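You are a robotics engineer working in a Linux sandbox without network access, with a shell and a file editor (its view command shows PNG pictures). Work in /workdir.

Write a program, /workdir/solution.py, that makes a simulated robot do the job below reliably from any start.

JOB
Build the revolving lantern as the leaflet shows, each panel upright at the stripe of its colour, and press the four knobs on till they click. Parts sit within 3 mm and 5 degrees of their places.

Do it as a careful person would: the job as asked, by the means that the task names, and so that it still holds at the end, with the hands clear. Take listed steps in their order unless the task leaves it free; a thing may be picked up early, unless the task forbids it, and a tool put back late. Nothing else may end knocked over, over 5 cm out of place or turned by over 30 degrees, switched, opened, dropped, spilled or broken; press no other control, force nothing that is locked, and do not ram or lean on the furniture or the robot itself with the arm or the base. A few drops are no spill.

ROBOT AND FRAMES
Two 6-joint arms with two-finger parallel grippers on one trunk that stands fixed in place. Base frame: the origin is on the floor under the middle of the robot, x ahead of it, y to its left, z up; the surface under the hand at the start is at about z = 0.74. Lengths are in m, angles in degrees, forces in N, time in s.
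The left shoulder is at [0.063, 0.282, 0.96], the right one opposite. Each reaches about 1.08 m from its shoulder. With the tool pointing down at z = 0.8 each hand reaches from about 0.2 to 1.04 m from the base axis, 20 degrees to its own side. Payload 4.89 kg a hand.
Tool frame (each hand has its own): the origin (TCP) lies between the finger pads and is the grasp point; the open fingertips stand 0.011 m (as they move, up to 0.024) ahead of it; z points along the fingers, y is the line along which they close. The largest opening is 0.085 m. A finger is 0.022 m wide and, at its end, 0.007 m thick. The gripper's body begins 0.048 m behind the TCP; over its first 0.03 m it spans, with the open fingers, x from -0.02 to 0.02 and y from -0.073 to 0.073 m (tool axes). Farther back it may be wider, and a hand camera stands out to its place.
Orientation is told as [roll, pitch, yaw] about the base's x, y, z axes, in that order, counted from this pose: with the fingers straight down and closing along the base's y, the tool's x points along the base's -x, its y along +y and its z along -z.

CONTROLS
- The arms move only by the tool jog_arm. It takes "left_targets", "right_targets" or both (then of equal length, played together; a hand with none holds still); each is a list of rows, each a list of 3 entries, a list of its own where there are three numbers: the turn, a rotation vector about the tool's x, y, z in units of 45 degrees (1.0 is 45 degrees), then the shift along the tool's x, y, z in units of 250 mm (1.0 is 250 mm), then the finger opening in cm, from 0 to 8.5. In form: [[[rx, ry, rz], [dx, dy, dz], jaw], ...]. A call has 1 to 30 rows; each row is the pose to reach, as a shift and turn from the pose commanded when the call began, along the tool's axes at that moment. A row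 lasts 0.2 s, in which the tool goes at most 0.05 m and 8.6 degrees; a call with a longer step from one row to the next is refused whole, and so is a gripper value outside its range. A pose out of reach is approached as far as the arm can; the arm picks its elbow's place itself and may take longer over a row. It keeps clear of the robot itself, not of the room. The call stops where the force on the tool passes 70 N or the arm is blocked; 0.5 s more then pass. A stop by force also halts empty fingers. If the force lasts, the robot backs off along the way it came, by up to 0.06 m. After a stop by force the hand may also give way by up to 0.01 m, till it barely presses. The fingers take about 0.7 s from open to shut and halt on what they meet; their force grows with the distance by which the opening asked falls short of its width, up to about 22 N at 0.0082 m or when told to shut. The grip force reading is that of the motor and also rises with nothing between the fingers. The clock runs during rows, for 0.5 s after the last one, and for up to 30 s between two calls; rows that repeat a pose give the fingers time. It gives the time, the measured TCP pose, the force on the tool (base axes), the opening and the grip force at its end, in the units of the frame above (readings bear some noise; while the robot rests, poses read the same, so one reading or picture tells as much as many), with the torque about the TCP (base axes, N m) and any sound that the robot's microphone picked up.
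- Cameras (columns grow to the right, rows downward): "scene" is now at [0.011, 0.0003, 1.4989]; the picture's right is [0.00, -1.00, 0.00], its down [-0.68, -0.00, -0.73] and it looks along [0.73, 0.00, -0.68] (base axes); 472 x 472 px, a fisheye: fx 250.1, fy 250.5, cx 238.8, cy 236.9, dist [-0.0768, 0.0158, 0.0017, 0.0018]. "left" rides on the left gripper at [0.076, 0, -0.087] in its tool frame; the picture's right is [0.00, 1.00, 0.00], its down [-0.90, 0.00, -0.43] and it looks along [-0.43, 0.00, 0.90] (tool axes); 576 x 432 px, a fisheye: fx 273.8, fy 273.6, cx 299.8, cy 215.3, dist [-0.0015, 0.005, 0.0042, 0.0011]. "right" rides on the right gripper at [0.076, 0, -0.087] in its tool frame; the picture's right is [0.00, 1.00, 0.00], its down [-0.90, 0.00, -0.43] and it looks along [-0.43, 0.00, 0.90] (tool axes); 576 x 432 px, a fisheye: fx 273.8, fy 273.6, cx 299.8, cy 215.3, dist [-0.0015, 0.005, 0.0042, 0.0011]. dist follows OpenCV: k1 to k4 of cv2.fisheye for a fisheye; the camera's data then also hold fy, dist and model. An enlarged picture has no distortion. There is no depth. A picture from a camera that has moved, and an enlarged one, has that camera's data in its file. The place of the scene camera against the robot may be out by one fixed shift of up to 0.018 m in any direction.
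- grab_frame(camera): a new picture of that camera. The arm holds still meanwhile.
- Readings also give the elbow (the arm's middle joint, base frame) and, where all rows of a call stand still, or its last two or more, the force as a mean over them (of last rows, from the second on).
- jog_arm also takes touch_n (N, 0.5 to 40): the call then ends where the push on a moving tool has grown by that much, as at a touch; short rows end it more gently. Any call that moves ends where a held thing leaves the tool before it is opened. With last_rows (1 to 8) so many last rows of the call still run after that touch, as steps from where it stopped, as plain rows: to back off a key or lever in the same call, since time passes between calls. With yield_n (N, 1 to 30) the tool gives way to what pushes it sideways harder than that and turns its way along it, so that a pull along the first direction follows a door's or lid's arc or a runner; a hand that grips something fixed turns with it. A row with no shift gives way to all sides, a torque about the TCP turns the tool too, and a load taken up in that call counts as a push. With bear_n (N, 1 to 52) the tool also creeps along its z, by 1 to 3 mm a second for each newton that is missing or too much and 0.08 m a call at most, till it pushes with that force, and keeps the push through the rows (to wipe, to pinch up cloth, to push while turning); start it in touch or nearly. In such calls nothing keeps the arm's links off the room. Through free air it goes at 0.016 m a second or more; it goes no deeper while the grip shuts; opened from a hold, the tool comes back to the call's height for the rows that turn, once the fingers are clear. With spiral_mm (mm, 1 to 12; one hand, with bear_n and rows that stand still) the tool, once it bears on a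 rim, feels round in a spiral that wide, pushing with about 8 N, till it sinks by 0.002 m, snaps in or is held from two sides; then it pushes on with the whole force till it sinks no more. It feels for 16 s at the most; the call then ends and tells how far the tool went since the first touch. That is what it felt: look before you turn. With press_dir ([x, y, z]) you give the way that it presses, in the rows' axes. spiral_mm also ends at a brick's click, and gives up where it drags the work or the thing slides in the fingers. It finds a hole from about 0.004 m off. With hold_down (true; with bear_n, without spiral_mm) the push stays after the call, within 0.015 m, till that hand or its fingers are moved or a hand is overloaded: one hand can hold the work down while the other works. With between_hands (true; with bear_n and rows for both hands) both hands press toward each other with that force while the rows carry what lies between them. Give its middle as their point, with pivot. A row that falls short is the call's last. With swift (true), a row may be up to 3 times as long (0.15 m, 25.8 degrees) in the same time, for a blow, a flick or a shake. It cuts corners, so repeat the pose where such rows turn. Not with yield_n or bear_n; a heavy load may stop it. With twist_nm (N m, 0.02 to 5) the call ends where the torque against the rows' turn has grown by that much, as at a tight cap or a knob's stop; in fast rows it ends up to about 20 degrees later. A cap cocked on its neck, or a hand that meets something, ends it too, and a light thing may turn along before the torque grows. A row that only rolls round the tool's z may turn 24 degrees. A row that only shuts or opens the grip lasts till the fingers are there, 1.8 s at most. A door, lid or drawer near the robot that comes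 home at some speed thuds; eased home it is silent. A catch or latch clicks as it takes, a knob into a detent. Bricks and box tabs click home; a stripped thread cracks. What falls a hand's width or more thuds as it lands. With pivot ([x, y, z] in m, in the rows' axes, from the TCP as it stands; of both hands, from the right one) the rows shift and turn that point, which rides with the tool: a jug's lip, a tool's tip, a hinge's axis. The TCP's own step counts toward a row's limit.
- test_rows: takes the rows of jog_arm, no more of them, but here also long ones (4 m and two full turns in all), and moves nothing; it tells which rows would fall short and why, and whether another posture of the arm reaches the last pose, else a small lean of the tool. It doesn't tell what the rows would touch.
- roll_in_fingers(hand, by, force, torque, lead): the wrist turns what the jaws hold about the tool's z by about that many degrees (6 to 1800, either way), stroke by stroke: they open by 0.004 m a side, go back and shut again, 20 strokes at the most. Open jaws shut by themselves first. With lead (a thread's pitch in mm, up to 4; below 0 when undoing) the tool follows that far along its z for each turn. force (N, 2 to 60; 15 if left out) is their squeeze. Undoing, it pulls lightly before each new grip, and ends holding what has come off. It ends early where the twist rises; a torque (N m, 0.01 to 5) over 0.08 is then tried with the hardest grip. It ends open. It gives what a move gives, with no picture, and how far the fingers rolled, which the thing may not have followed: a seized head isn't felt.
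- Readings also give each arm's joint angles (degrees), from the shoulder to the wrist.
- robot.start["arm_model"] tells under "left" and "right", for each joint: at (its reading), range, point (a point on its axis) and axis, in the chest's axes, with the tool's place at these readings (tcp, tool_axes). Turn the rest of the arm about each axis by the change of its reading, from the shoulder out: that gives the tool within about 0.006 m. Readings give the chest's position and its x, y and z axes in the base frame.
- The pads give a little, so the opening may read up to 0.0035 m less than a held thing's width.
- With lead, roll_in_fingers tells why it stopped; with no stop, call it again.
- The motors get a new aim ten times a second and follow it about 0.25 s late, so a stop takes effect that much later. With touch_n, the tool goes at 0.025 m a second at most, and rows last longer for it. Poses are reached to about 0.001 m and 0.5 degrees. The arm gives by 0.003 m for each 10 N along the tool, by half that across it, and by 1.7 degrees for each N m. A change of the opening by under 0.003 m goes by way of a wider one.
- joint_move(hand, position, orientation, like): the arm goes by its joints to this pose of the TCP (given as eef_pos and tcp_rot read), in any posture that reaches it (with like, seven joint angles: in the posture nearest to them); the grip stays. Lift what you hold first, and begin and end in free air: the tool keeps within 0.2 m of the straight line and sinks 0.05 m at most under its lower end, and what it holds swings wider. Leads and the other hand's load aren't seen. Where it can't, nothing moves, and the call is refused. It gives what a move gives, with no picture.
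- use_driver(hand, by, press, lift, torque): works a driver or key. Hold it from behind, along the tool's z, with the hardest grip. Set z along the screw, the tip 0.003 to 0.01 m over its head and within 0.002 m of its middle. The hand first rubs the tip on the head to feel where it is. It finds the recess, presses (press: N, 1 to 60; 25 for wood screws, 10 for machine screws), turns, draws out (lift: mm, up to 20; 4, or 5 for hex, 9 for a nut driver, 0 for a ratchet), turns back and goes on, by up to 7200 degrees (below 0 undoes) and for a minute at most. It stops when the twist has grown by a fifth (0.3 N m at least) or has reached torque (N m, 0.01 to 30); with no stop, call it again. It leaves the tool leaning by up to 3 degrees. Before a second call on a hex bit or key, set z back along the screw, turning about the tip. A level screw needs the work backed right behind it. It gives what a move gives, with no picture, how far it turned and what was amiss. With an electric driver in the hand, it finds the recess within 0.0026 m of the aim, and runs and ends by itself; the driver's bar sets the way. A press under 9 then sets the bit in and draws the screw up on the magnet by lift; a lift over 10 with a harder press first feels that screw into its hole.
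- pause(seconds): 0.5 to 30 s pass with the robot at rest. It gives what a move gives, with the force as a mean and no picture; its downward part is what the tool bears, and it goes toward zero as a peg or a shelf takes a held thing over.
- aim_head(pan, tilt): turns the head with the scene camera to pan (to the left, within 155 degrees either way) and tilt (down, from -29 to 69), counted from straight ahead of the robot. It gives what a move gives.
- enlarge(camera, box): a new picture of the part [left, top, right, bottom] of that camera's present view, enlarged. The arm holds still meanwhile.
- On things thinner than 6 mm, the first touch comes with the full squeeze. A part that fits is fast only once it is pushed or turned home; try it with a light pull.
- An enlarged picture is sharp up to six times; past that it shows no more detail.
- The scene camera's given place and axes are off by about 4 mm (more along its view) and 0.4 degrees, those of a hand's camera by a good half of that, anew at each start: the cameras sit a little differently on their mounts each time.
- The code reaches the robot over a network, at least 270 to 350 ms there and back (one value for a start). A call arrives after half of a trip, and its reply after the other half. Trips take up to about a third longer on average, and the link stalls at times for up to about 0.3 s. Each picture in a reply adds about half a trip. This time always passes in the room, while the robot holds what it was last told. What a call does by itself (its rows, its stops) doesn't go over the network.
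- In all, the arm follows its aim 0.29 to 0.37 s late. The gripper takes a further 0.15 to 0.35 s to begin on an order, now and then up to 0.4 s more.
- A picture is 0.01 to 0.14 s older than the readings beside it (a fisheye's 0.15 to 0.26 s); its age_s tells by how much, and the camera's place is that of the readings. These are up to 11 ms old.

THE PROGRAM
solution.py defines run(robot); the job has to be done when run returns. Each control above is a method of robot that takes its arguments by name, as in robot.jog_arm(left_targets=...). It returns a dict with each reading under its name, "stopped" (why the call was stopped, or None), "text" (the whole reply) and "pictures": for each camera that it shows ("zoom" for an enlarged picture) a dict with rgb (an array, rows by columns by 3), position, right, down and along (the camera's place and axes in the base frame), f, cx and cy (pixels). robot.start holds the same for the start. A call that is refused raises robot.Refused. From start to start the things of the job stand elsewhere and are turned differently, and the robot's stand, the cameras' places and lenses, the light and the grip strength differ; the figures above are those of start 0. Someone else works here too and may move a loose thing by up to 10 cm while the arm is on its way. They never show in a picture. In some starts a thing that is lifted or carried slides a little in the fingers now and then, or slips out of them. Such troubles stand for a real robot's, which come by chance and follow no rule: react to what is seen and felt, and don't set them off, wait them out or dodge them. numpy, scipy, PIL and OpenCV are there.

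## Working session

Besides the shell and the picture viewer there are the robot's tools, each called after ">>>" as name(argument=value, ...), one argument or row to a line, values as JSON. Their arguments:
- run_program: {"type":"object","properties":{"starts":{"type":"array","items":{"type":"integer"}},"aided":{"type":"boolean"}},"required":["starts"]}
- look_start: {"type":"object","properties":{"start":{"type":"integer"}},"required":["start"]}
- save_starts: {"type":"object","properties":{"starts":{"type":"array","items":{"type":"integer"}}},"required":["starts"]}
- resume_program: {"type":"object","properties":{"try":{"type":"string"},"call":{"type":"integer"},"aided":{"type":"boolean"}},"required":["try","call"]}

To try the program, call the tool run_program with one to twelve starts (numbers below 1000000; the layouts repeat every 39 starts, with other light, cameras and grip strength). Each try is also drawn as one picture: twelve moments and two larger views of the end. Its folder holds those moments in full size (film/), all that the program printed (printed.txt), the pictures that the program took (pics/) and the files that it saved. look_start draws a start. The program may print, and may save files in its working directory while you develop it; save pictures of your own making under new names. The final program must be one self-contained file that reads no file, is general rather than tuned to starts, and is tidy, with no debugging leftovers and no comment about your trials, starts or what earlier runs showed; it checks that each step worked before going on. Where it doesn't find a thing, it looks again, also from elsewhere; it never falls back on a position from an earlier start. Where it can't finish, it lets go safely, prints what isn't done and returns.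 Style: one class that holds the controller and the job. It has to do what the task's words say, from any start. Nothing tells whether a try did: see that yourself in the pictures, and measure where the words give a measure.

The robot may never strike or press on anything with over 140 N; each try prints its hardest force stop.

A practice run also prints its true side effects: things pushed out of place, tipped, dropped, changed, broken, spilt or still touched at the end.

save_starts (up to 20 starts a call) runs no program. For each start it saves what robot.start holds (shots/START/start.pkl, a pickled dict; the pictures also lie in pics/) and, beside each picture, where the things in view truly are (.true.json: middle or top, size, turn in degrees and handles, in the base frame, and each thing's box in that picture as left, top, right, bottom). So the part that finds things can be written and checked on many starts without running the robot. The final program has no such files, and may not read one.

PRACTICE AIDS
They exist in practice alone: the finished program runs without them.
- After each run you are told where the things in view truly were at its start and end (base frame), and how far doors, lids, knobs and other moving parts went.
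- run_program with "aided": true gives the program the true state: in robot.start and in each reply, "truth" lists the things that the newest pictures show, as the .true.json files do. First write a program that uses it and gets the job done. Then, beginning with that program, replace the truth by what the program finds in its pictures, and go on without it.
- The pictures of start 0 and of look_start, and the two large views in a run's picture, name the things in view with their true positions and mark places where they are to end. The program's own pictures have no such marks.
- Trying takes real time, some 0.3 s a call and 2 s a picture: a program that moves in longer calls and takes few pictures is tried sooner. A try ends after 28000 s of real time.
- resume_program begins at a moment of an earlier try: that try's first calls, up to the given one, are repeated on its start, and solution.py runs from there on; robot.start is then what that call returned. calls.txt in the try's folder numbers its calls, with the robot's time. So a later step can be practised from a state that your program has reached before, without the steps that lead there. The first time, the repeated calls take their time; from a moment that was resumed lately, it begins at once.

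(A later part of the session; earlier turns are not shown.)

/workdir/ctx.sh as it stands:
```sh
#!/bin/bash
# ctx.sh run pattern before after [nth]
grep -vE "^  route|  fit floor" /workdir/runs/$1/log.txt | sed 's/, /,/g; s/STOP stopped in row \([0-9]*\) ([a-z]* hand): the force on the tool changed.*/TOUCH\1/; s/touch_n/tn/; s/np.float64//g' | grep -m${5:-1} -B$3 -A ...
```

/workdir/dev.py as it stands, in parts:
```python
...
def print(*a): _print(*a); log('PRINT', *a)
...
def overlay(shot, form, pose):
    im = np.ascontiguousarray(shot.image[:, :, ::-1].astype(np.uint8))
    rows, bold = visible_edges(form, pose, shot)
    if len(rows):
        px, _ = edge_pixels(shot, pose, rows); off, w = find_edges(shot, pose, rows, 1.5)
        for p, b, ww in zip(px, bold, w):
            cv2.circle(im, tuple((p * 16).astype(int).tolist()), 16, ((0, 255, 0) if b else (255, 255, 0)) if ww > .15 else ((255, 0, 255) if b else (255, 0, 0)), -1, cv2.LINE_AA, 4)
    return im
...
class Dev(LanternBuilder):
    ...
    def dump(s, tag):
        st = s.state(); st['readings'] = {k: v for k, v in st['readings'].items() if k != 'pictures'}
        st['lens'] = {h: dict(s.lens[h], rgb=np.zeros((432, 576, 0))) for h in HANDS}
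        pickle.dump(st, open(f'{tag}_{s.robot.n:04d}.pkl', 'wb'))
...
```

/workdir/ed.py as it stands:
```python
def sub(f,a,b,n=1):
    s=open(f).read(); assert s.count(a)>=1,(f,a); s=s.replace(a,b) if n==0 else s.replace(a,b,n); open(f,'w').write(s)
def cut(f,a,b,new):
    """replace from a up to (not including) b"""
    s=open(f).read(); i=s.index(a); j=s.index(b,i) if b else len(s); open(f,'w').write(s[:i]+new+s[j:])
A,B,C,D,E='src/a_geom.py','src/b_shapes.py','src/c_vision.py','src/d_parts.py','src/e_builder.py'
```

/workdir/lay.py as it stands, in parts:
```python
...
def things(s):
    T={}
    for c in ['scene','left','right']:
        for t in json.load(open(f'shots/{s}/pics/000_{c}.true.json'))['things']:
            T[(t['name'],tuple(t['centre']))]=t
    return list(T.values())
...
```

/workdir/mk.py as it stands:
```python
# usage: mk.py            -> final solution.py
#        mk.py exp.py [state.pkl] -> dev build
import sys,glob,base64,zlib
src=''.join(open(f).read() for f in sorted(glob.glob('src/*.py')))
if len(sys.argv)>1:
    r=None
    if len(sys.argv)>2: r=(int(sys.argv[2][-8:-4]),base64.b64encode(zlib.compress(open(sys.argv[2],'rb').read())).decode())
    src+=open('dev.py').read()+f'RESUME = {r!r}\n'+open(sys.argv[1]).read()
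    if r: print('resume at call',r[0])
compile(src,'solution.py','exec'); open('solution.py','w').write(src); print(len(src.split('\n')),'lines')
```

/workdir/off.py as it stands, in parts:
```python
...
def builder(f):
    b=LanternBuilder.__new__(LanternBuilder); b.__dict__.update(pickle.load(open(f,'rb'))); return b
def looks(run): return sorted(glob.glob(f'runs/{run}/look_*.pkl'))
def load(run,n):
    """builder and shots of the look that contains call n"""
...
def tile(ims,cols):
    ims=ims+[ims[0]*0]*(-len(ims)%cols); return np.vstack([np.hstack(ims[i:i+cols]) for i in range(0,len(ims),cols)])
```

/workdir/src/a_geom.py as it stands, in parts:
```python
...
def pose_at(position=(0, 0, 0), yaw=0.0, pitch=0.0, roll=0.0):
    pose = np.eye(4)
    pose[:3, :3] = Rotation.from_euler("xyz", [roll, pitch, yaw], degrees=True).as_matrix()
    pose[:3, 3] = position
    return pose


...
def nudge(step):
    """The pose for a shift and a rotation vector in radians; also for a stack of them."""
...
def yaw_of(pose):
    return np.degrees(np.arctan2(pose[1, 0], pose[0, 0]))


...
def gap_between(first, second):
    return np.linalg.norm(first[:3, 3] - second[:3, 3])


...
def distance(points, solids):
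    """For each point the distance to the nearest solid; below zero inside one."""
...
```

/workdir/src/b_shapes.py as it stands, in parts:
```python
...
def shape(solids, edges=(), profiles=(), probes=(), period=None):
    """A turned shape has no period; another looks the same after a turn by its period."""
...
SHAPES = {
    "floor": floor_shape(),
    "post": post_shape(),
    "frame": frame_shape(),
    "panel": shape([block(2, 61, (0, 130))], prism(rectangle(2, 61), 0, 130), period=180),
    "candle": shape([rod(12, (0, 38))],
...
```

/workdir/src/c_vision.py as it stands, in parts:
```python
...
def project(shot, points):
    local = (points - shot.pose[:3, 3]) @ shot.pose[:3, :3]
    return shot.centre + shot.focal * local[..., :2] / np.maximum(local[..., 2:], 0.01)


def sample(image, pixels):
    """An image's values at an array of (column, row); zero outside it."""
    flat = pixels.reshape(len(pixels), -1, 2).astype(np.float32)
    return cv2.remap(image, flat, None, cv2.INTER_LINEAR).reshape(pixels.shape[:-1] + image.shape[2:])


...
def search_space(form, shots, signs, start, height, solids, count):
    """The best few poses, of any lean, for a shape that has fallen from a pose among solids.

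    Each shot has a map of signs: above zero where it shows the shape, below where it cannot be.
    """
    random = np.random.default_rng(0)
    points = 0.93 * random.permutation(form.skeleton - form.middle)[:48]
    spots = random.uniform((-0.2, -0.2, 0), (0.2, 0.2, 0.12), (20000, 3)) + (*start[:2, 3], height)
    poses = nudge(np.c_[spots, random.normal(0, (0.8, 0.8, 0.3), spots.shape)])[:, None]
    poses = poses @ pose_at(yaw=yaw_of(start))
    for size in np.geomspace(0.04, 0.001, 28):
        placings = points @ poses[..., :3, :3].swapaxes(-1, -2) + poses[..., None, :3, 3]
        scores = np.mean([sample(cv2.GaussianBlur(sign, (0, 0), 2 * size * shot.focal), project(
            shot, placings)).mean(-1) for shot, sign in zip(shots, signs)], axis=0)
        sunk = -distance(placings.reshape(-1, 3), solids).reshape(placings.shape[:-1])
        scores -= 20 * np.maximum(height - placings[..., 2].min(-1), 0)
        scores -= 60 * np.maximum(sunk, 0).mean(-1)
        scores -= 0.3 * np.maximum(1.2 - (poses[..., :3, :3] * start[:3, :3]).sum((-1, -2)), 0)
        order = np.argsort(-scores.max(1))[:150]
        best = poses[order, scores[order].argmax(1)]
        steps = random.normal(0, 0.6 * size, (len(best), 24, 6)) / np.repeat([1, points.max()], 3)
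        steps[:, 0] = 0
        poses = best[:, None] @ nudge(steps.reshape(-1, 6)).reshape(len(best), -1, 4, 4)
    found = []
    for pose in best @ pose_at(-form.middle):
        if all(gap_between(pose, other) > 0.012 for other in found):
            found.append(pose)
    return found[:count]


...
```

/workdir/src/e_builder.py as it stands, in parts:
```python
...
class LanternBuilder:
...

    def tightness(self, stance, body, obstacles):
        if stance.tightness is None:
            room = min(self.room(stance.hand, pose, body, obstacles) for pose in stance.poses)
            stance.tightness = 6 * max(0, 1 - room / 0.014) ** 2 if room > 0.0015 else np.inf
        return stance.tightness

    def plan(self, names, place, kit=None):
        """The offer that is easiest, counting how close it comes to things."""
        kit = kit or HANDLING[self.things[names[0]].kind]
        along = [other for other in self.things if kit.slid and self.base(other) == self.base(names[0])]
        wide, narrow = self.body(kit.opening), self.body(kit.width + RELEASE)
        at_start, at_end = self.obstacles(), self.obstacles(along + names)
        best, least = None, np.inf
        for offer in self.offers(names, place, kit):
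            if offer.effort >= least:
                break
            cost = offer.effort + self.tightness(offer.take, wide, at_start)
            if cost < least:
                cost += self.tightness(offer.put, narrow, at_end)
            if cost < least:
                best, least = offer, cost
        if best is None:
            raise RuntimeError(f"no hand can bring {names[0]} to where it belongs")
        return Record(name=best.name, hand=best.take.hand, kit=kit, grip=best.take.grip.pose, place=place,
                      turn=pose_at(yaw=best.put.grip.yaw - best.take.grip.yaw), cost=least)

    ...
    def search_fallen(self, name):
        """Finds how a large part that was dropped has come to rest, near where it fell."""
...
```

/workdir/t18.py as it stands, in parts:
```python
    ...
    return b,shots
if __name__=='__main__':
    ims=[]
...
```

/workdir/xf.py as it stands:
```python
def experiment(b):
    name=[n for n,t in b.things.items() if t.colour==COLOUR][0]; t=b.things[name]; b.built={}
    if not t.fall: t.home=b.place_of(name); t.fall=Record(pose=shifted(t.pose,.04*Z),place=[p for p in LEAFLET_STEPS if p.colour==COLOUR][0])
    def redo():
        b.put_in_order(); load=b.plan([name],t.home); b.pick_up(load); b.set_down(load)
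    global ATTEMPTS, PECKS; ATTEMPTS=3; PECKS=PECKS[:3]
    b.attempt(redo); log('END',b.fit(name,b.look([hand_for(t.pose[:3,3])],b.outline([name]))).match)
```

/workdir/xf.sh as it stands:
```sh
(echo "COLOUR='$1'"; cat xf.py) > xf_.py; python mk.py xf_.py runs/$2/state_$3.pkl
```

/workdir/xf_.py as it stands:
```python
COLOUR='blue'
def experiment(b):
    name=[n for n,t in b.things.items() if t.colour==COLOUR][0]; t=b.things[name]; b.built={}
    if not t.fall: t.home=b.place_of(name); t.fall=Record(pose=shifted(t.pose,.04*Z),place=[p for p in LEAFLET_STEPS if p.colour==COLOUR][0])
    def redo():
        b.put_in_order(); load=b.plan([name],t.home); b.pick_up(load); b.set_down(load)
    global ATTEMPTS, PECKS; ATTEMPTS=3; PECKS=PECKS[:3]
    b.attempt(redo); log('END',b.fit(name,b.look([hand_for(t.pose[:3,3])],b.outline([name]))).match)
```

>>> resume_program(
  try="025_start2",
  call=268,
)

```text
start 2: the program ran to its end; ended at 1003 s after 94 calls; force stops 0; side effects: none; picture: runs/026_start2/film.png
truly, at the start (base frame, m): stub candle middle [0.814, -0.276, 0.759], turned -75.0 degrees; picture drum middle [0.913, 0.378, 0.784], turned 153.0 degrees; grooved post middle [0.722, -0.24, 0.836], turned -94.0 degrees; grooved post middle [0.718, -0.292, 0.836], turned -94.0 degrees; grooved post middle [0.715, -0.344, 0.836], turned -94.0 degrees; grooved post middle [0.711, -0.396, 0.836], turned -94.0 degrees; red blossom panel middle [0.944, 0.095, 0.813], turned -101.0 degrees; yellow butterfly panel middle [0.862, 0.11, 0.813], turned -101.0 degrees; green lotus panel middle [0.986, 0.087, 0.813], turned -101.0 degrees; blue moon panel middle [0.903, 0.103, 0.813], turned -101.0 degrees; top frame middle [0.756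, -0.593, 0.744], turned -177.0 degrees; corner knob middle [0.741, 0.201, 0.752], turned 96.0 degrees; corner knob middle [0.829, 0.395, 0.752], turned -4.0 degrees; corner knob middle [0.866, 0.225, 0.752], turned -93.0 degrees; corner knob middle [0.81, 0.298, 0.752], turned 173.0 degrees; post block middle [0.717, -0.318, 0.755], turned -94.0 degrees
truly, at the end (base frame, m): stub candle middle [0.815, -0.273, 0.759], turned -78.0 degrees; picture drum middle [0.914, 0.379, 0.784], turned 154.0 degrees; grooved post middle [0.722, -0.241, 0.836], turned -94.0 degrees; grooved post middle [0.718, -0.292, 0.836], turned -94.0 degrees; grooved post middle [0.711, -0.344, 0.837], turned -94.0 degrees; grooved post middle [0.711, -0.396, 0.836], turned -94.0 degrees; red blossom panel middle [0.856, 0.112, 0.813], turned -101.0 degrees; yellow butterfly panel middle [0.774, 0.129, 0.813], turned -101.0 degrees; green lotus panel middle [0.897, 0.104, 0.813], turned -101.0 degrees; blue moon panel middle [0.791, 0.13, 0.827], turned -101.0 degrees; top frame middle [0.756, -0.593, 0.744], turned -177.0 degrees; corner knob middle [0.723, 0.235, 0.752], turned 96.0 degrees; corner knob middle [0.829, 0.395, 0.752], turned -4.0 degrees; corner knob middle [0.866, 0.225, 0.752], turned -93.0 degrees; corner knob middle [0.81, 0.298, 0.752], turned 173.0 degrees; panel block middle [0.842, 0.115, 0.753], turned -101.0 degrees
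Setback: panel 1 is not in sight.
Setback: panel 1 is not in sight.
Setback: the fingers missed panel 1.
y: experiment(b)
         ~~~~~~~~~~^^^
  File "solution.py", line 1815, in experiment
    b.attempt(redo); log('END',b.fit(name,b.look([hand_for(t.pose[:3,3])],b.outline([name]))).match)
    ~~~~~~~~~^^^^^^
  File "solution.py", line 1687, in attempt
    raise RuntimeError(f"the step '{step.__name__.replace('_', ' ')}' failed again and again")
RuntimeError: the step 'redo' failed again and again
```

```bash
cd /workdir && W=190 ./ctx.sh 026_start2 "." 0 400 | grep -vE "fit (knob|post|drum|frame|candle|panel [023])|^   j.* r n" | grep -vE "^   j.*g0.085" | head -70; cat runs/026_start2/log.txt | head -3
```

```text
== FALLEN panel 1 call 268 t0
  fit panel 1 @272 m0.47 d[867.12,129.14,703.04,-0.07,3.55,-9.67] at[0.8204 0.1137 0.7546] 1.0s
  fit panel 1 @272 m0.44 d[658.86,-29.35,830.76,-4.27,-3.48,90.4] at[ 0.7293 -0.0292  0.7711] 1.0s
  fit panel 1 @272 m0.45 d[809.18,128.09,784.09,14.5,-62.44,-19.0] at[0.881  0.1229 0.8075] 1.1s
  fit panel 1 @272 m0.31 d[868.37,65.06,739.9,29.79,-34.9,56.09] at[0.8447 0.1712 0.7881] 1.1s
  fit panel 1 @272 m0.29 d[846.78,55.63,762.4,24.24,-32.31,56.06] at[0.845  0.1627 0.783 ] 1.1s
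PRINT Setback: panel 1 is not in sight.
  fit rack @288 m0.94 d[-0.08,-0.08,0.0,0.0,0.0,-0.02] at[0.8418 0.1142 0.7402] 1.3s
 SURVEY missing ['panel 1']
== FALLEN panel 1 call 304 t763.3
  fit panel 1 @308 m0.48 d[871.67,134.84,696.52,-0.44,3.88,-9.61] at[0.8203 0.1134 0.7543] 1.2s
  fit panel 1 @308 m0.44 d[660.49,-29.97,829.18,-4.09,-3.47,90.41] at[ 0.729  -0.0293  0.7709] 1.1s
  fit panel 1 @308 m0.39 d[829.22,155.82,756.12,17.36,-62.6,-20.51] at[0.8846 0.1223 0.8025] 1.0s
  fit panel 1 @308 m0.28 d[826.11,60.15,778.19,23.22,-29.87,64.31] at[0.8384 0.1533 0.7763] 1.1s
  fit panel 1 @308 m0.52 d[788.23,60.67,801.11,77.27,-40.35,13.92] at[0.8257 0.1882 0.8308] 1.3s
PRINT Setback: panel 1 is not in sight.
  fit rack @324 m0.95 d[0.14,-0.11,0.0,0.0,0.0,-0.17] at[0.8419 0.1141 0.7402] 0.8s
 SURVEY missing ['panel 1']
== FALLEN panel 1 call 334 t887.3
  fit panel 1 @338 m0.50 d[881.97,141.68,683.1,-0.43,4.74,-9.3] at[0.8208 0.1143 0.7537] 1.2s
  fit panel 1 @338 m0.46 d[658.17,-30.05,831.02,-4.29,-3.51,90.37] at[ 0.7296 -0.0292  0.7709] 1.1s
  fit panel 1 @338 m0.94 d[727.19,139.27,818.38,-1.16,-21.26,-10.87] at[0.8137 0.1252 0.7651] 1.1s
  fit panel 1 @338 m0.48 d[815.99,159.1,769.65,12.6,-62.34,-16.37] at[0.88   0.1193 0.8067] 1.1s
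  fit panel 1 @338 m0.42 d[838.38,63.08,773.17,25.19,-34.09,56.44] at[0.8464 0.1657 0.7869] 1.2s
 FOUND panel 1 None [813.65,125.2,765.11,-2.09,-21.17,-10.92]
 plan ['panel 1'] ('panel 1','left',array([90., 0., 0.]),array([0.    ,0.015 ,0.1402]),180,(17.52)) 5.1s
  fit panel 1 @354 m1.00 d[-0.06,0.34,0.16,-0.3,-0.16,0.02] at[0.8136 0.1256 0.7652] 0.3s
   j355 t984.0 l n1  p[0.7401,0.1548,0.9652] r[-21.2,-0.1,78.8] F[-1.0,0.1,0.5] T[0.01,0.02,0.0] g0.0177  
   j356 t985.5 l n3  p[0.7454,0.1556,0.9514] r[-21.1,0.4,78.8] F[0.0,0.0,-0.5] T[-0.04,0.01,0.02] g0.0177  
   j357 t989.4 l n15 {'tn': 5} p[0.7656,0.1515,0.8974] r[-21.1,0.4,78.7] F[-0.7,-0.5,-0.1] T[0.01,0.01,-0.03] g0.0177  
   j358 t990.9 l n3 {'tn': 3} p[0.7666,0.1512,0.8954] r[-21.2,0.4,78.7] F[0.8,0.4,0.3] T[-0.01,0.02,0.02] g0.0177  
   j359 t996.8 l n1  p[0.7663,0.1514,0.8954] r[-21.4,0.5,78.8] F[-1.4,-0.6,0.0] T[-0.01,0.14,0.05] g0.0081  
   j360 t998.3 l n1  p[0.7663,0.1514,0.8954] r[-21.4,0.5,78.8] F[-0.6,0.2,-0.6] T[-0.01,-0.01,0.01] g0.0183  
   j361 t1001.1 l n9 {'tn': 8} p[0.7546,0.1534,0.9279] r[-21.4,0.5,78.8] F[0.1,-0.2,1.1] T[0.0,0.0,-0.01] g0.0183  
   j362 t1002.8 l n4  p[0.7394,0.1557,0.9667] r[-21.4,0.5,78.8] F[0.6,-0.5,1.1] T[0.0,-0.01,0.03] g0.0183  
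PRINT Setback: the fingers missed panel 1.
Traceback (most recent call last):
  File "solution.py",line 1804,in run
    try: experiment(b)
         ~~~~~~~~~~^^^
  File "solution.py",line 1815,in experiment
    b.attempt(redo); log('END',b.fit(name,b.look([hand_for(t.pose[:3,3])],b.outline([name]))).match)
    ~~~~~~~~~^^^^^^
  File "solution.py",line 1687,in attempt
    raise RuntimeError(f"the step '{step.__name__.replace('_',' ')}' failed again and again")
RuntimeError: the step 'redo' failed again and again

PRINT y: experiment(b)
         ~~~~~~~~~~^^^
  File "solution.py",line 1815,in experiment
    b.attempt(redo); log('END',b.fit(name,b.look([hand_for(t.pose[:3,3])],b.outline([name]))).match)
    ~~~~~~~~~^^^^^^
  File "solution.py",line 1687,in attempt
    raise RuntimeError(f"the step '{step.__name__.replace('_',' ')}' failed again and again")
RuntimeError: the step 'redo' failed again and again

== FALLEN panel 1 call 268 t0
  route right 1 legs 0.2s
   j269 t663.0 r n21  p[0.5004, -0.5002, 1.122] r[0.0, -0.1, -0.1] F[0.5, 0.1, -0.3] T[0.01, 0.02, 0.03] g0.0846  
```

```bash
cd /workdir && python - <<'E'
from ed import *
cut(E,"    def tightness(self","    def plan(self",'''    def tightness(self, stance, *checks):
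        """The cost of coming close to things, for pairs of a body and its obstacles."""
        if stance.tightness is None:
            room = min(self.room(stance.hand, pose, body, obstacles)
                       for body, obstacles in checks for pose in stance.poses)
            stance.tightness = 6 * max(0, 1 - room / 0.014) ** 2 if room > 0.0015 else np.inf
        return stance.tightness

''')
sub(E,"self.tightness(offer.take, wide, at_start)","self.tightness(offer.take, (wide, at_start), (narrow, at_end))")
sub(E,"self.tightness(offer.put, narrow, at_end)","self.tightness(offer.put, (narrow, at_end))")
E
cat > t23.py <<'E'
from off import *
import off
cases=[]
def grab(run,st,name,n,true):
    ns=[int(f[-8:-4]) for f in looks(run) if int(f[-8:-4])>st][:n]
    shots=[load(run,n)[1][-1] for n in ns]
    b=builder(f'runs/{run}/state_{st:04d}.pkl'); b.close_shots=lambda *a: shots
    def ss(*a): 
        for s in a[1]: s.slopes=s.field=s.colours=None
        cases.append((a,true)); raise RuntimeError
    off.search_space=ss
    try: b.search_fallen(name)
    except RuntimeError: pass
T=nudge([.81365,.1252,.76511,*np.radians([-2.09,-21.17,-10.92])])
for st in (268,304,334): grab('026_start2',st,'panel 1',4,T)
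pickle.dump(cases,open('c23.pkl','wb'))
(form,shots,signs,start,height,solids,count),_=cases[0]
cv2.imwrite('v.png',tile([cv2.resize(np.uint8(128+200*s),(400,400)) for s in signs],4))
E
python t23.py; grep -n "def search_space" -A3 t1*.py t2*.py | head; sed -n 1,40p t20.py
```

```text
from off import *
import re
for k in (2,4,6,14,16,17):
    L=open(f'runs/024_start{k}/log.txt').read().split('\n'); i=max(i for i,l in enumerate(L) if l.startswith('AFTER'))
    m=re.search(r'fit (panel \d) @(\d+)',L[i-1]); b,shots=load(f'024_start{k}',int(m[2])); t=b.things[m[1]]; p0=t.pose; out=[]
    for sp,leans in (((1,2,0,0,2,1),(0,)),((1,2,0,0,3,1),(0,)),((1,2,0,0,2,1),(-3,3)),((1,2,0,0,1,1),(-4,-2,2,4))):
        fs=[]
        for a in leans:
            t.pose=p0@pose_at((0,0,.009),0,a)@pose_at((0,0,-.009)); fs.append(b.fit(m[1],shots,sp))
        f=max(fs,key=lambda f:f.match); out.append(f"m{f.match:.2f} {np.array(vec(inverse(p0)@f.pose)).round(1)[[0,1,4,5]]}")
    print(k,' | '.join(out))
    print('   p0',lean_of(p0).round(2),'fit lean',lean_of(f.pose).round(2),[ (n,lean_of(b.things[n].pose).round(1)) for n in b.contents('rack')])
```

View /workdir/v.png

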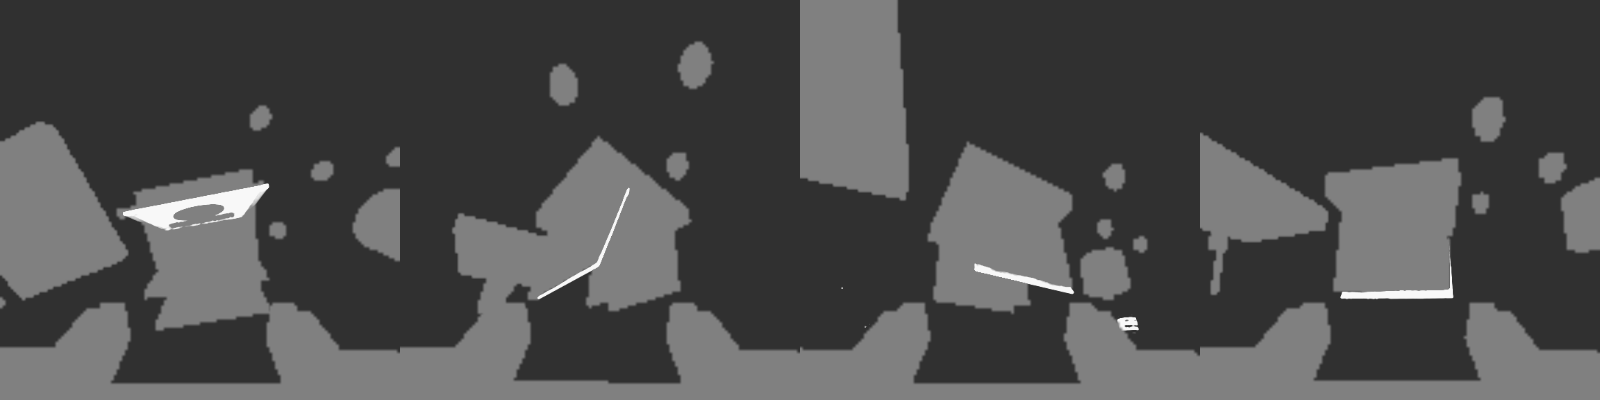

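```bash
cd /workdir && cat t18.py | head -40; cat > t24.py <<'E'
from off import *
cases=pickle.load(open('c23.pkl','rb'))
def search(form, shots, signs, start, height, solids, count, seed=0, var=0,true=None):
    random = np.random.default_rng(seed)
    points = 0.93 * random.permutation(form.skeleton - form.middle)[:48]
    spots = random.uniform((-0.2, -0.2, 0), (0.2, 0.2, 0.12), (20000, 3)) + (*start[:2, 3], height)
    poses = nudge(np.c_[spots, random.normal(0, (0.8, 0.8, 0.3), spots.shape)])[:, None]
    poses = poses @ pose_at(yaw=yaw_of(start))
    ways = [cv2.distanceTransform(np.uint8(sign < 0.2), cv2.DIST_L2, 3) for sign in signs]
    def sc(poses,size):
        placings = points @ poses[..., :3, :3].swapaxes(-1, -2) + poses[..., None, :3, 3]
        if var==0: maps=[cv2.GaussianBlur(sign, (0, 0), 2 * size * shot.focal) for shot, sign in zip(shots, signs)]
        else:
            maps=[]
            for shot,sign,way in zip(shots,signs,ways):
                near=np.exp(-way/(var*size*shot.focal)); maps.append(0.6*near+(1-near)*np.minimum(sign,0))
        scores = np.mean([sample(m, project(shot, placings)).mean(-1) for shot, m in zip(shots, maps)], axis=0)
        sunk = -distance(placings.reshape(-1, 3), solids).reshape(placings.shape[:-1])
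        scores -= 20 * np.maximum(height - placings[..., 2].min(-1), 0)
        scores -= 60 * np.maximum(sunk, 0).mean(-1)
        scores -= 0.3 * np.maximum(1.2 - (poses[..., :3, :3] * start[:3, :3]).sum((-1, -2)), 0)
        return scores
    for size in np.geomspace(0.04, 0.001, 28):
        scores=sc(poses,size)
        order = np.argsort(-scores.max(1))[:150]
        best = poses[order, scores[order].argmax(1)]
        steps = random.normal(0, 0.6 * size, (len(best), 24, 6)) / np.repeat([1, points.max()], 3)
        steps[:, 0] = 0
        poses = best[:, None] @ nudge(steps.reshape(-1, 6)).reshape(len(best), -1, 4, 4)
    tm=true@pose_at(form.middle)
    hit=[k for k,p in enumerate(best) if gap_between(p,tm)<.008 and abs(p[:3,0]@tm[:3,0])>.99]
    return len(hit),hit[:1],round(float(scores.max()),3),round(float(sc(tm[None,None],.001)[0,0]),3)
if __name__=='__main__':
  for var in map(float,sys.argv[1:]):
    t=time.process_time(); print(var,[search(*a,seed=k,var=var,true=T) for k,(a,T) in enumerate(cases)],time.process_time()-t,flush=True)
E
python t24.py 0 1 > f1.txt & python t24.py 2 4 > f2.txt; wait; cat f1.txt f2.txt
```

```text
from off import *
def last_overviews(run):
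    fs=looks(run)[-4:]; shots=[]
    for f in fs:
        b,s=load(run,int(f[-8:-4])); add_colours(s[0],b.table); shots+=s
    return b,shots
if __name__=='__main__':
    ims=[]
    for k in (0,2,4,6):
        b,shots=last_overviews(f'023_start{k}')
        ims+=[cv2.resize(s.image[:,:,::-1].astype(np.uint8),(420,420),interpolation=cv2.INTER_AREA) for s in shots[:3]]
    print(shots[0].size,shots[0].focal)
    cv2.imwrite('v.png',tile(ims,3))
0.0 [(0, [], 0.143, 0.202), (2, [0], 0.232, 0.197), (1, [0], 0.251, 0.207)] 114.025499137
1.0 [(20, [0], 0.273, 0.215), (30, [0], 0.258, 0.207), (27, [0], 0.284, 0.22)] 116.05131286
2.0 [(34, [0], 0.284, 0.221), (53, [0], 0.259, 0.215), (36, [0], 0.289, 0.226)] 111.474205209
4.0 [(54, [0], 0.299, 0.241), (61, [0], 0.264, 0.234), (52, [0], 0.295, 0.245)] 117.47569766500001
```

```bash
cd /workdir && python - <<'E'
from ed import *
sub(C,'''    for size in np.geomspace(0.04, 0.001, 28):
''','''    ways = [cv2.distanceTransform(np.uint8(sign < 0.2), cv2.DIST_L2, 3) for sign in signs]
    for size in np.geomspace(0.04, 0.001, 28):
''')
cut(C,"        scores = np.mean([sample(cv2.GaussianBlur(sign","        sunk = ",'''        scores = 0
        for shot, sign, way in zip(shots, signs, ways):
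            near = np.exp(-way / np.float32(3 * size * shot.focal))
            merit = 0.6 * near + (1 - near) * np.minimum(sign, 0)
            scores += sample(merit, project(shot, placings)).mean(-1) / len(shots)
''')
sub(C,"np.argsort(-scores.max(1))[:150]","np.argsort(-scores.max(1))[:100]")
E
sh xf.sh blue 025_start2 0268
```

```text
resume at call 268
1822 lines
```

>>> resume_program(
  try="025_start2",
  call=268,
)

```text
start 2: the program ran to its end; ended at 789 s after 46 calls; force stops 0; side effects: none; picture: runs/027_start2/film.png
truly, at the start (base frame, m): stub candle middle [0.814, -0.276, 0.759], turned -75.0 degrees; picture drum middle [0.913, 0.378, 0.784], turned 153.0 degrees; grooved post middle [0.722, -0.24, 0.836], turned -94.0 degrees; grooved post middle [0.718, -0.292, 0.836], turned -94.0 degrees; grooved post middle [0.715, -0.344, 0.836], turned -94.0 degrees; grooved post middle [0.711, -0.396, 0.836], turned -94.0 degrees; red blossom panel middle [0.944, 0.095, 0.813], turned -101.0 degrees; yellow butterfly panel middle [0.862, 0.11, 0.813], turned -101.0 degrees; green lotus panel middle [0.986, 0.087, 0.813], turned -101.0 degrees; blue moon panel middle [0.903, 0.103, 0.813], turned -101.0 degrees; top frame middle [0.756, -0.593, 0.744], turned -177.0 degrees; corner knob middle [0.741, 0.201, 0.752], turned 96.0 degrees; corner knob middle [0.829, 0.395, 0.752], turned -4.0 degrees; corner knob middle [0.866, 0.225, 0.752], turned -93.0 degrees; corner knob middle [0.81, 0.298, 0.752], turned 173.0 degrees; post block middle [0.717, -0.318, 0.755], turned -94.0 degrees
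truly, at the end (base frame, m): stub candle middle [0.815, -0.273, 0.759], turned -78.0 degrees; picture drum middle [0.914, 0.379, 0.784], turned 154.0 degrees; grooved post middle [0.722, -0.241, 0.836], turned -94.0 degrees; grooved post middle [0.718, -0.292, 0.836], turned -94.0 degrees; grooved post middle [0.711, -0.344, 0.837], turned -94.0 degrees; grooved post middle [0.711, -0.396, 0.836], turned -94.0 degrees; red blossom panel middle [0.856, 0.112, 0.813], turned -101.0 degrees; yellow butterfly panel middle [0.774, 0.129, 0.813], turned -101.0 degrees; green lotus panel middle [0.897, 0.104, 0.813], turned -101.0 degrees; blue moon panel middle [0.818, 0.121, 0.813], turned -101.0 degrees; top frame middle [0.756, -0.593, 0.744], turned -177.0 degrees; corner knob middle [0.723, 0.235, 0.752], turned 96.0 degrees; corner knob middle [0.829, 0.395, 0.752], turned -4.0 degrees; corner knob middle [0.81, 0.298, 0.752], turned 173.0 degrees; panel block middle [0.842, 0.115, 0.753], turned -101.0 degrees; lantern floor middle [0.728, -0.1, 0.808], turned -90.0 degrees
```

```bash
cd /workdir && cat > rl.sh <<'E'
W=${W:-170} ./ctx.sh $1 "." 0 900 | grep -vE "fit (${2:-knob|post|drum|frame|candle})" | grep -vE "^   j.*g0.08[45]. *$" | sed 's/ T\[[^]]*\]//; s/ [0-9.]*s$//' | head -${3:-60}
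E
sh rl.sh 027_start2
```

```text
== FALLEN panel 1 call 268 t0
  fit panel 1 @272 m0.51 d[883.02,131.07,684.08,-0.47,4.65,-9.84] at[0.8211 0.1138 0.7535]
  fit panel 1 @272 m0.39 d[661.11,-20.82,829.15,-4.49,-3.03,90.64] at[ 0.73   -0.0293  0.771 ]
  fit panel 1 @272 m0.97 d[761.72,133.28,788.24,-1.8,-21.25,-10.71] at[0.8138 0.1253 0.7651]
  fit panel 1 @272 m0.68 d[794.66,87.81,748.21,88.21,-15.03,-4.96] at[0.7886 0.192  0.8257]
  fit panel 1 @272 m0.87 d[771.17,139.25,761.47,-0.93,-8.21,-10.91] at[0.7854 0.1302 0.7579]
 FOUND panel 1 None [813.77,125.35,765.07,-2.08,-21.15,-10.86]
 plan ['panel 1'] ('panel 1','left',array([-90.,  0.,  0.]),array([-0.    ,-0.015 , 0.1462]),0,(20.12))
  fit panel 1 @289 m1.00 d[-0.01,-0.26,-0.31,0.22,-0.03,-0.01] at[0.8138 0.1251 0.7648]
   j290 t739.0 l n1  p[0.7322,0.1262,0.9716] r[21.3,0.0,-100.8] F[-0.5,0.0,0.5] g0.0181  
   j291 t740.5 l n3  p[0.7375,0.125,0.9569] r[21.3,0.0,-100.8] F[0.1,0.1,0.2] g0.0181  
   j292 t744.4 l n15 {'tn': 5} p[0.758,0.1202,0.904] r[21.3,0.0,-100.8] F[-0.8,0.8,-1.3] g0.0181  
   j293 t746.1 l n4 {'tn': 3} p[0.7581,0.1204,0.901] r[21.3,0.0,-100.8] F[0.1,0.4,-0.1] g0.0181  
   j294 t747.8 l n1  p[0.7582,0.1204,0.9013] r[21.3,0.0,-100.9] F[0.5,-0.9,0.9] g0.0039  
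   j295 t752.5 l n19 {'tn': 15} p[0.7584,0.1201,0.9738] r[21.3,0.0,-100.8] F[0.4,0.5,-0.4] g0.0039  
   j296 t755.1 l n7  p[0.8176,0.1041,0.9343] r[0.3,-0.2,-101.1] F[-0.9,0.1,0.6] g0.0039  
  fit rack @298 m0.94 d[0.22,0.25,0.0,0.0,0.0,-0.19] at[0.8422 0.1145 0.7402]
  fit rack @298 m0.94 d[-0.12,-0.07,0.0,0.0,0.0,0.0] at[0.842  0.1144 0.7402]
  fit rack @299 m0.95 d[0.11,0.39,0.0,0.0,0.0,0.0] at[0.8424 0.1148 0.7402]
  fit panel 1 @298 m0.91 d[-0.64,-0.28,-1.4,-0.38,0.2,0.05] at[0.8218 0.1179 0.7897]
  inhand [-0.64,-0.28,-1.4,-0.38,0.2,0.05]
   j300 t763.6 l n3  p[0.8189,0.1037,0.9182] r[-0.2,-0.1,-101.1] F[0.1,0.5,0.5] g0.0039  
  fit rack @302 m0.93 d[0.21,0.05,0.0,0.0,0.0,-0.01] at[0.8424 0.1145 0.7402]
  fit rack @302 m0.94 d[-0.11,-0.06,0.0,0.0,0.0,-0.0] at[0.8423 0.1144 0.7402]
  fit rack @303 m0.93 d[0.12,0.42,0.0,0.0,0.0,-0.0] at[0.8426 0.1149 0.7402]
  fit panel 1 @302 m0.94 d[-0.24,-0.03,0.22,0.17,-0.35,0.19] at[0.8213 0.117  0.7731]
  inhand [-0.24,-0.03,0.22,0.17,-0.35,0.19]
   j304 t771.5 l n3  p[0.8191,0.1057,0.9141] r[-0.2,-0.1,-101.1] F[-0.2,0.7,-0.2] g0.0039  
   j305 t774.1 l n8 {'tn': 2.5} p[0.819,0.1049,0.9058] r[-0.2,0.0,-101.1] F[-0.2,-0.7,-0.4] g0.0039  
   j306 t775.8 l n4 {'tn': 3} p[0.8192,0.1053,0.8973] r[-0.2,-0.2,-101.1] F[-1.1,-2.1,1.0] g0.0039  
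   j307 t777.3 l n3  p[0.8188,0.1049,0.8966] r[-0.2,0.0,-101.1] F[0.7,-0.7,-0.8] g0.0039  
   j308 t779.6 l n9 {'tn': 3} p[0.8187,0.1048,0.8933] r[-0.1,0.2,-101.1] F[0.4,-2.1,0.9] g0.0039  TOUCH7
   j309 t781.1 l n1  p[0.8187,0.1047,0.8933] r[-0.1,0.2,-101.1] F[0.1,-0.2,-0.7] g0.0121  
   j310 t783.9 l n9 {'tn': 8} p[0.8194,0.1041,0.9285] r[-0.1,0.2,-101.1] F[0.4,-0.2,0.5] g0.0121  
   j311 t785.6 l n4  p[0.8195,0.1041,0.969] r[-0.1,0.2,-101.1] F[0.2,0.2,0.3] g0.0121  
  fit panel 1 @314 m0.97 d[-0.71,1.16,-0.0,0.0,-2.49,0.08] at[0.8211 0.1205 0.7482]
END 0.975
```

```bash
cd /workdir && sh xf.sh yellow 023_start0 0232
```

```text
resume at call 232
1822 lines
```

>>> resume_program(
  try="023_start0",
  call=232,
)

```text
start 0: the program ran to its end; ended at 716 s after 48 calls; force stops 0; side effects: none; picture: runs/028_start0/film.png
truly, at the start (base frame, m): stub candle middle [0.705, -0.151, 0.759], turned 117.0 degrees; picture drum middle [1.027, 0.469, 0.784], turned 104.0 degrees; grooved post middle [0.799, -0.258, 0.836], turned -105.0 degrees; grooved post middle [0.785, -0.308, 0.836], turned -105.0 degrees; grooved post middle [0.771, -0.358, 0.836], turned -105.0 degrees; grooved post middle [0.757, -0.408, 0.836], turned -105.0 degrees; red blossom panel middle [0.808, 0.167, 0.813], turned -90.0 degrees; yellow butterfly panel middle [0.724, 0.166, 0.813], turned -90.0 degrees; green lotus panel middle [0.85, 0.167, 0.813], turned -90.0 degrees; blue moon panel middle [0.766, 0.167, 0.813], turned -90.0 degrees; top frame middle [0.969, -0.231, 0.744], turned -84.0 degrees; corner knob middle [0.632, 0.235, 0.752], turned 111.0 degrees; corner knob middle [0.683, 0.429, 0.752], turned -81.0 degrees; corner knob middle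 [0.914, 0.31, 0.752], turned 56.0 degrees; corner knob middle [0.712, 0.293, 0.752], turned 76.0 degrees; post block middle [0.778, -0.333, 0.755], turned -105.0 degrees
truly, at the end (base frame, m): stub candle middle [0.705, -0.152, 0.759], turned 114.0 degrees; picture drum middle [1.027, 0.468, 0.784], turned 104.0 degrees; grooved post middle [0.799, -0.258, 0.836], turned -103.0 degrees; grooved post middle [0.785, -0.308, 0.836], turned -105.0 degrees; grooved post middle [0.771, -0.358, 0.836], turned -105.0 degrees; grooved post middle [0.757, -0.408, 0.836], turned -105.0 degrees; red blossom panel middle [0.808, 0.167, 0.813], turned -90.0 degrees; yellow butterfly panel middle [0.734, 0.166, 0.813], turned -90.0 degrees; green lotus panel middle [0.848, 0.167, 0.813], turned -90.0 degrees; blue moon panel middle [0.764, 0.167, 0.813], turned -90.0 degrees; top frame middle [0.969, -0.231, 0.744], turned -84.0 degrees; corner knob middle [0.632, 0.235, 0.752], turned 111.0 degrees; corner knob middle [0.683, 0.429, 0.752], turned -81.0 degrees; corner knob middle [0.914, 0.31, 0.752], turned 56.0 degrees; corner knob middle [0.712, 0.293, 0.752], turned 76.0 degrees; lantern floor middle [0.769, -0.005, 0.808], turned -91.0 degrees
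Setback: something is in the way of panel 0.
Setback: no hand can bring panel 0 to where it belongs.
Setback: no hand can bring panel 0 to where it belongs.
y: experiment(b)
         ~~~~~~~~~~^^^
  File "solution.py", line 1821, in experiment
    b.attempt(redo); log('END',b.fit(name,b.look([hand_for(t.pose[:3,3])],b.outline([name]))).match)
    ~~~~~~~~~^^^^^^
  File "solution.py", line 1693, in attempt
    raise RuntimeError(f"the step '{step.__name__.replace('_', ' ')}' failed again and again")
RuntimeError: the step 'redo' failed again and again
```

```bash
cd /workdir && grep -E "^(PRINT S|==| FOUND| plan|END| SURVEY)" runs/028_start0/log.txt | cut -c1-170; sh xf.sh green 024_start16 0141
```

```text
 plan ['panel 0'] ('panel 0', 'left', array([-90.,   0.,   0.]), array([-0.    , -0.015 ,  0.1242]), 0, np.float64(2.77)) 3.5s
PRINT Setback: something is in the way of panel 0.
 SURVEY missing []
PRINT Setback: no hand can bring panel 0 to where it belongs.
 SURVEY missing []
PRINT Setback: no hand can bring panel 0 to where it belongs.
resume at call 141
1822 lines
```

>>> resume_program(
  try="024_start16",
  call=141,
)

```text
start 16: the program ran to its end; ended at 412 s after 27 calls; force stops 0; side effects: none; picture: runs/029_start16/film.png
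truly, at the start (base frame, m): stub candle middle [0.717, -0.106, 0.759], turned -13.0 degrees; picture drum middle [1.006, 0.258, 0.784], turned -142.0 degrees; grooved post middle [0.844, -0.209, 0.836], turned -98.0 degrees; grooved post middle [0.836, -0.26, 0.836], turned -98.0 degrees; grooved post middle [0.828, -0.312, 0.836], turned -98.0 degrees; grooved post middle [0.821, -0.363, 0.836], turned -98.0 degrees; red blossom panel middle [0.832, 0.192, 0.813], turned -77.0 degrees; yellow butterfly panel middle [0.75, 0.173, 0.813], turned -77.0 degrees; green lotus panel middle [0.873, 0.202, 0.813], turned -77.0 degrees; blue moon panel middle [0.791, 0.183, 0.813], turned -77.0 degrees; top frame middle [1.009, -0.225, 0.744], turned -87.0 degrees; corner knob middle [0.752, 0.355, 0.752], turned -106.0 degrees; corner knob middle [0.924, 0.44, 0.752], turned 159.0 degrees; corner knob middle [0.834, 0.341, 0.752], turned -177.0 degrees; corner knob middle [0.978, 0.404, 0.752], turned -144.0 degrees; panel block middle [0.815, 0.188, 0.753], turned -77.0 degrees
truly, at the end (base frame, m): stub candle middle [0.716, -0.166, 0.759], turned -13.0 degrees; picture drum middle [1.006, 0.258, 0.784], turned -142.0 degrees; grooved post middle [0.844, -0.209, 0.836], turned -98.0 degrees; grooved post middle [0.836, -0.26, 0.836], turned -98.0 degrees; grooved post middle [0.828, -0.312, 0.836], turned -98.0 degrees; grooved post middle [0.821, -0.363, 0.836], turned -98.0 degrees; red blossom panel middle [0.832, 0.192, 0.813], turned -77.0 degrees; yellow butterfly panel middle [0.75, 0.173, 0.813], turned -77.0 degrees; green lotus panel middle [0.878, 0.204, 0.813], turned -77.0 degrees; blue moon panel middle [0.788, 0.183, 0.813], turned -77.0 degrees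; top frame middle [1.009, -0.225, 0.744], turned -87.0 degrees; corner knob middle [0.752, 0.355, 0.752], turned -106.0 degrees; corner knob middle [0.924, 0.44, 0.752], turned 159.0 degrees; corner knob middle [0.834, 0.341, 0.752], turned -177.0 degrees; corner knob middle [0.978, 0.404, 0.752], turned -144.0 degrees; panel block middle [0.815, 0.188, 0.753], turned -77.0 degrees
```

```bash
cd /workdir && grep -E "^(PRINT S|==| FOUND| plan|END| SURVEY)" runs/029_start16/log.txt | cut -c1-170
```

```text
 plan ['panel 3'] ('panel 3', 'left', array([-90.,   0.,   0.]), array([0.    , 0.015 , 0.1242]), 0, np.float64(1.79)) 1.6s
END 1.0
```

```bash
cd /workdir && sh rl.sh 028_start0 "" 30; sh rl.sh 029_start16 "" 16; python - <<'E'
from off import *
ims=[]
fs=looks('028_start0')
for f in [fs[0],fs[-6],fs[-5]]:
    b,sh=load('028_start0',int(f[-8:-4])); ims.append(cv2.resize(overlay(sh[-1],SHAPES['panel'],b.things['panel 0'].pose),(560,560)))
cv2.imwrite('v.png',tile(ims,3))
E
```

```text
 plan ['panel 0'] ('panel 0','left',array([-90.,  0.,  0.]),array([-0.    ,-0.015 , 0.1242]),0,(2.77))
  fit rack @235 m0.90 d[0.1,0.4,0.0,0.0,0.0,0.01] at[0.7914 0.1667 0.7394]
  fit panel 0 @235 m0.55 d[-0.01,0.31,0.0,-0.0,-0.09,0.31] at[0.728  0.1677 0.7474]
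  fit panel 0 @235 m0.46 d[-1.03,0.07,0.01,0.01,-3.64,0.35] at[0.7269 0.1675 0.7473]
  fit panel 0 @235 m0.95 d[-0.45,-1.25,0.01,0.04,9.62,0.37] at[0.7275 0.1662 0.7474]
   j236 t578.0 l n1  p[0.7167,0.1518,0.9457] r[3.5,0.0,-90.3] F[-0.3,0.6,0.4] g0.0178  
   j237 t580.0 l n5  p[0.7479,0.152,0.9301] r[-6.4,0.1,-89.8] F[-1.5,0.0,0.0] g0.0178  
   j238 t582.9 l n15 {'tn': 5} p[0.7443,0.1511,0.9027] r[-6.3,0.1,-89.8] F[-0.2,-0.3,1.1] g0.0178  TOUCH10
   j239 t584.9 l n5  p[0.7526,0.1511,0.9773] r[-6.4,0.1,-89.8] F[-0.2,0.5,0.4] g0.0178  
PRINT Setback: something is in the way of panel 0.
   j241 t594.9 l n23  p[0.6996,0.6002,1.1384] r[0.1,-8.0,-0.1] F[-0.4,-1.1,0.9] g0.0178  
  fit rack @244 m0.94 d[-0.14,-0.54,0.0,0.0,0.0,-0.1] at[0.7912 0.1662 0.7394]
  fit panel 0 @244 m0.94 d[-0.03,-0.08,-0.0,0.0,0.03,0.18] at[0.7274 0.1657 0.7474]
  fit panel 1 @244 m0.92 d[0.51,0.54,-0.01,-0.03,-2.98,0.13] at[0.7713 0.1672 0.7474]
  fit panel 2 @244 m0.91 d[0.33,-0.03,-0.0,-0.0,-0.43,0.34] at[0.813  0.1663 0.7474]
  fit panel 3 @244 m0.90 d[0.25,-1.21,-0.0,-0.03,-4.12,-1.03] at[0.8549 0.1664 0.7474]
  fit panel 3 @244 m0.90 d[-0.05,-0.11,0.02,0.0,-2.69,0.17] at[0.8546 0.1675 0.7474]
  fit panel 3 @244 m0.50 d[-1.58,0.4,-0.02,0.04,-0.34,0.22] at[0.8531 0.168  0.7473]
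 SURVEY missing []
PRINT Setback: no hand can bring panel 0 to where it belongs.
  fit rack @264 m0.92 d[0.07,-0.01,0.0,0.0,0.0,-0.05] at[0.7913 0.1661 0.7394]
  fit panel 0 @264 m0.96 d[0.08,0.12,-0.0,-0.0,-0.2,-0.39] at[0.7275 0.1659 0.7474]
  fit panel 1 @264 m0.98 d[-0.03,-0.63,0.0,-0.0,-0.18,-0.22] at[0.7713 0.1666 0.7474]
  fit panel 2 @264 m0.93 d[-0.34,0.53,-0.04,-0.0,-0.06,-0.19] at[0.8128 0.1668 0.7474]
  fit panel 3 @264 m0.97 d[0.31,-0.35,-0.0,0.0,-0.59,-0.42] at[0.855  0.1671 0.7475]
 SURVEY missing []
PRINT Setback: no hand can bring panel 0 to where it belongs.
Traceback (most recent call last):
  File "solution.py",line 1810,in run
    try: experiment(b)
```

View /workdir/v.png

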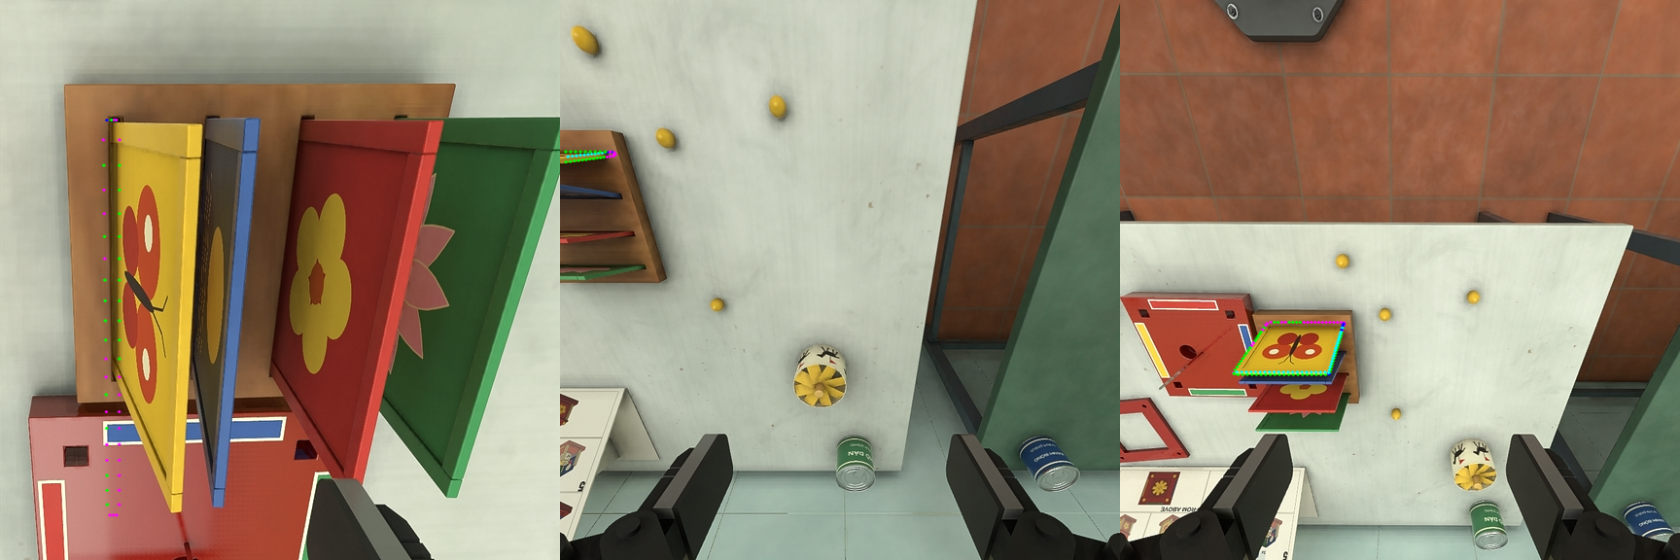

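```bash
cd /workdir && ls runs/022_start1/fit_*panel* | head -30 | tr '\n' ' '; python - <<'E'
from off import *
ims=[]
for f in sorted(glob.glob('runs/022_start1/fit_*knob*'))[-9:]+sorted(glob.glob('runs/022_start1/fit_*candle*')):
    im=cv2.imread(f)
    if im.shape[1]>im.shape[0]*1.5: ims.append(cv2.resize(im,(800,400)))
cv2.imwrite('v.png',tile(ims[:6],2))
E
```

```text
runs/022_start1/fit_0307_panel1.jpg runs/022_start1/fit_0318_panel1.jpg runs/022_start1/fit_0322_panel1.jpg runs/022_start1/fit_0328_panel1.jpg runs/022_start1/fit_0341_panel1.jpg runs/022_start1/fit_0346_panel3.jpg runs/022_start1/fit_0357_panel3.jpg runs/022_start1/fit_0361_panel3.jpg runs/022_start1/fit_0374_panel3.jpg runs/022_start1/fit_0379_panel0.jpg runs/022_start1/fit_0390_panel0.jpg runs/022_start1/fit_0394_panel0.jpg runs/022_start1/fit_0407_panel0.jpg runs/022_start1/fit_0412_panel2.jpg runs/022_start1/fit_0423_panel2.jpg runs/022_start1/fit_0427_panel2.jpg runs/022_start1/fit_0433_panel2.jpg runs/022_start1/fit_0447_panel2.jpg 
```

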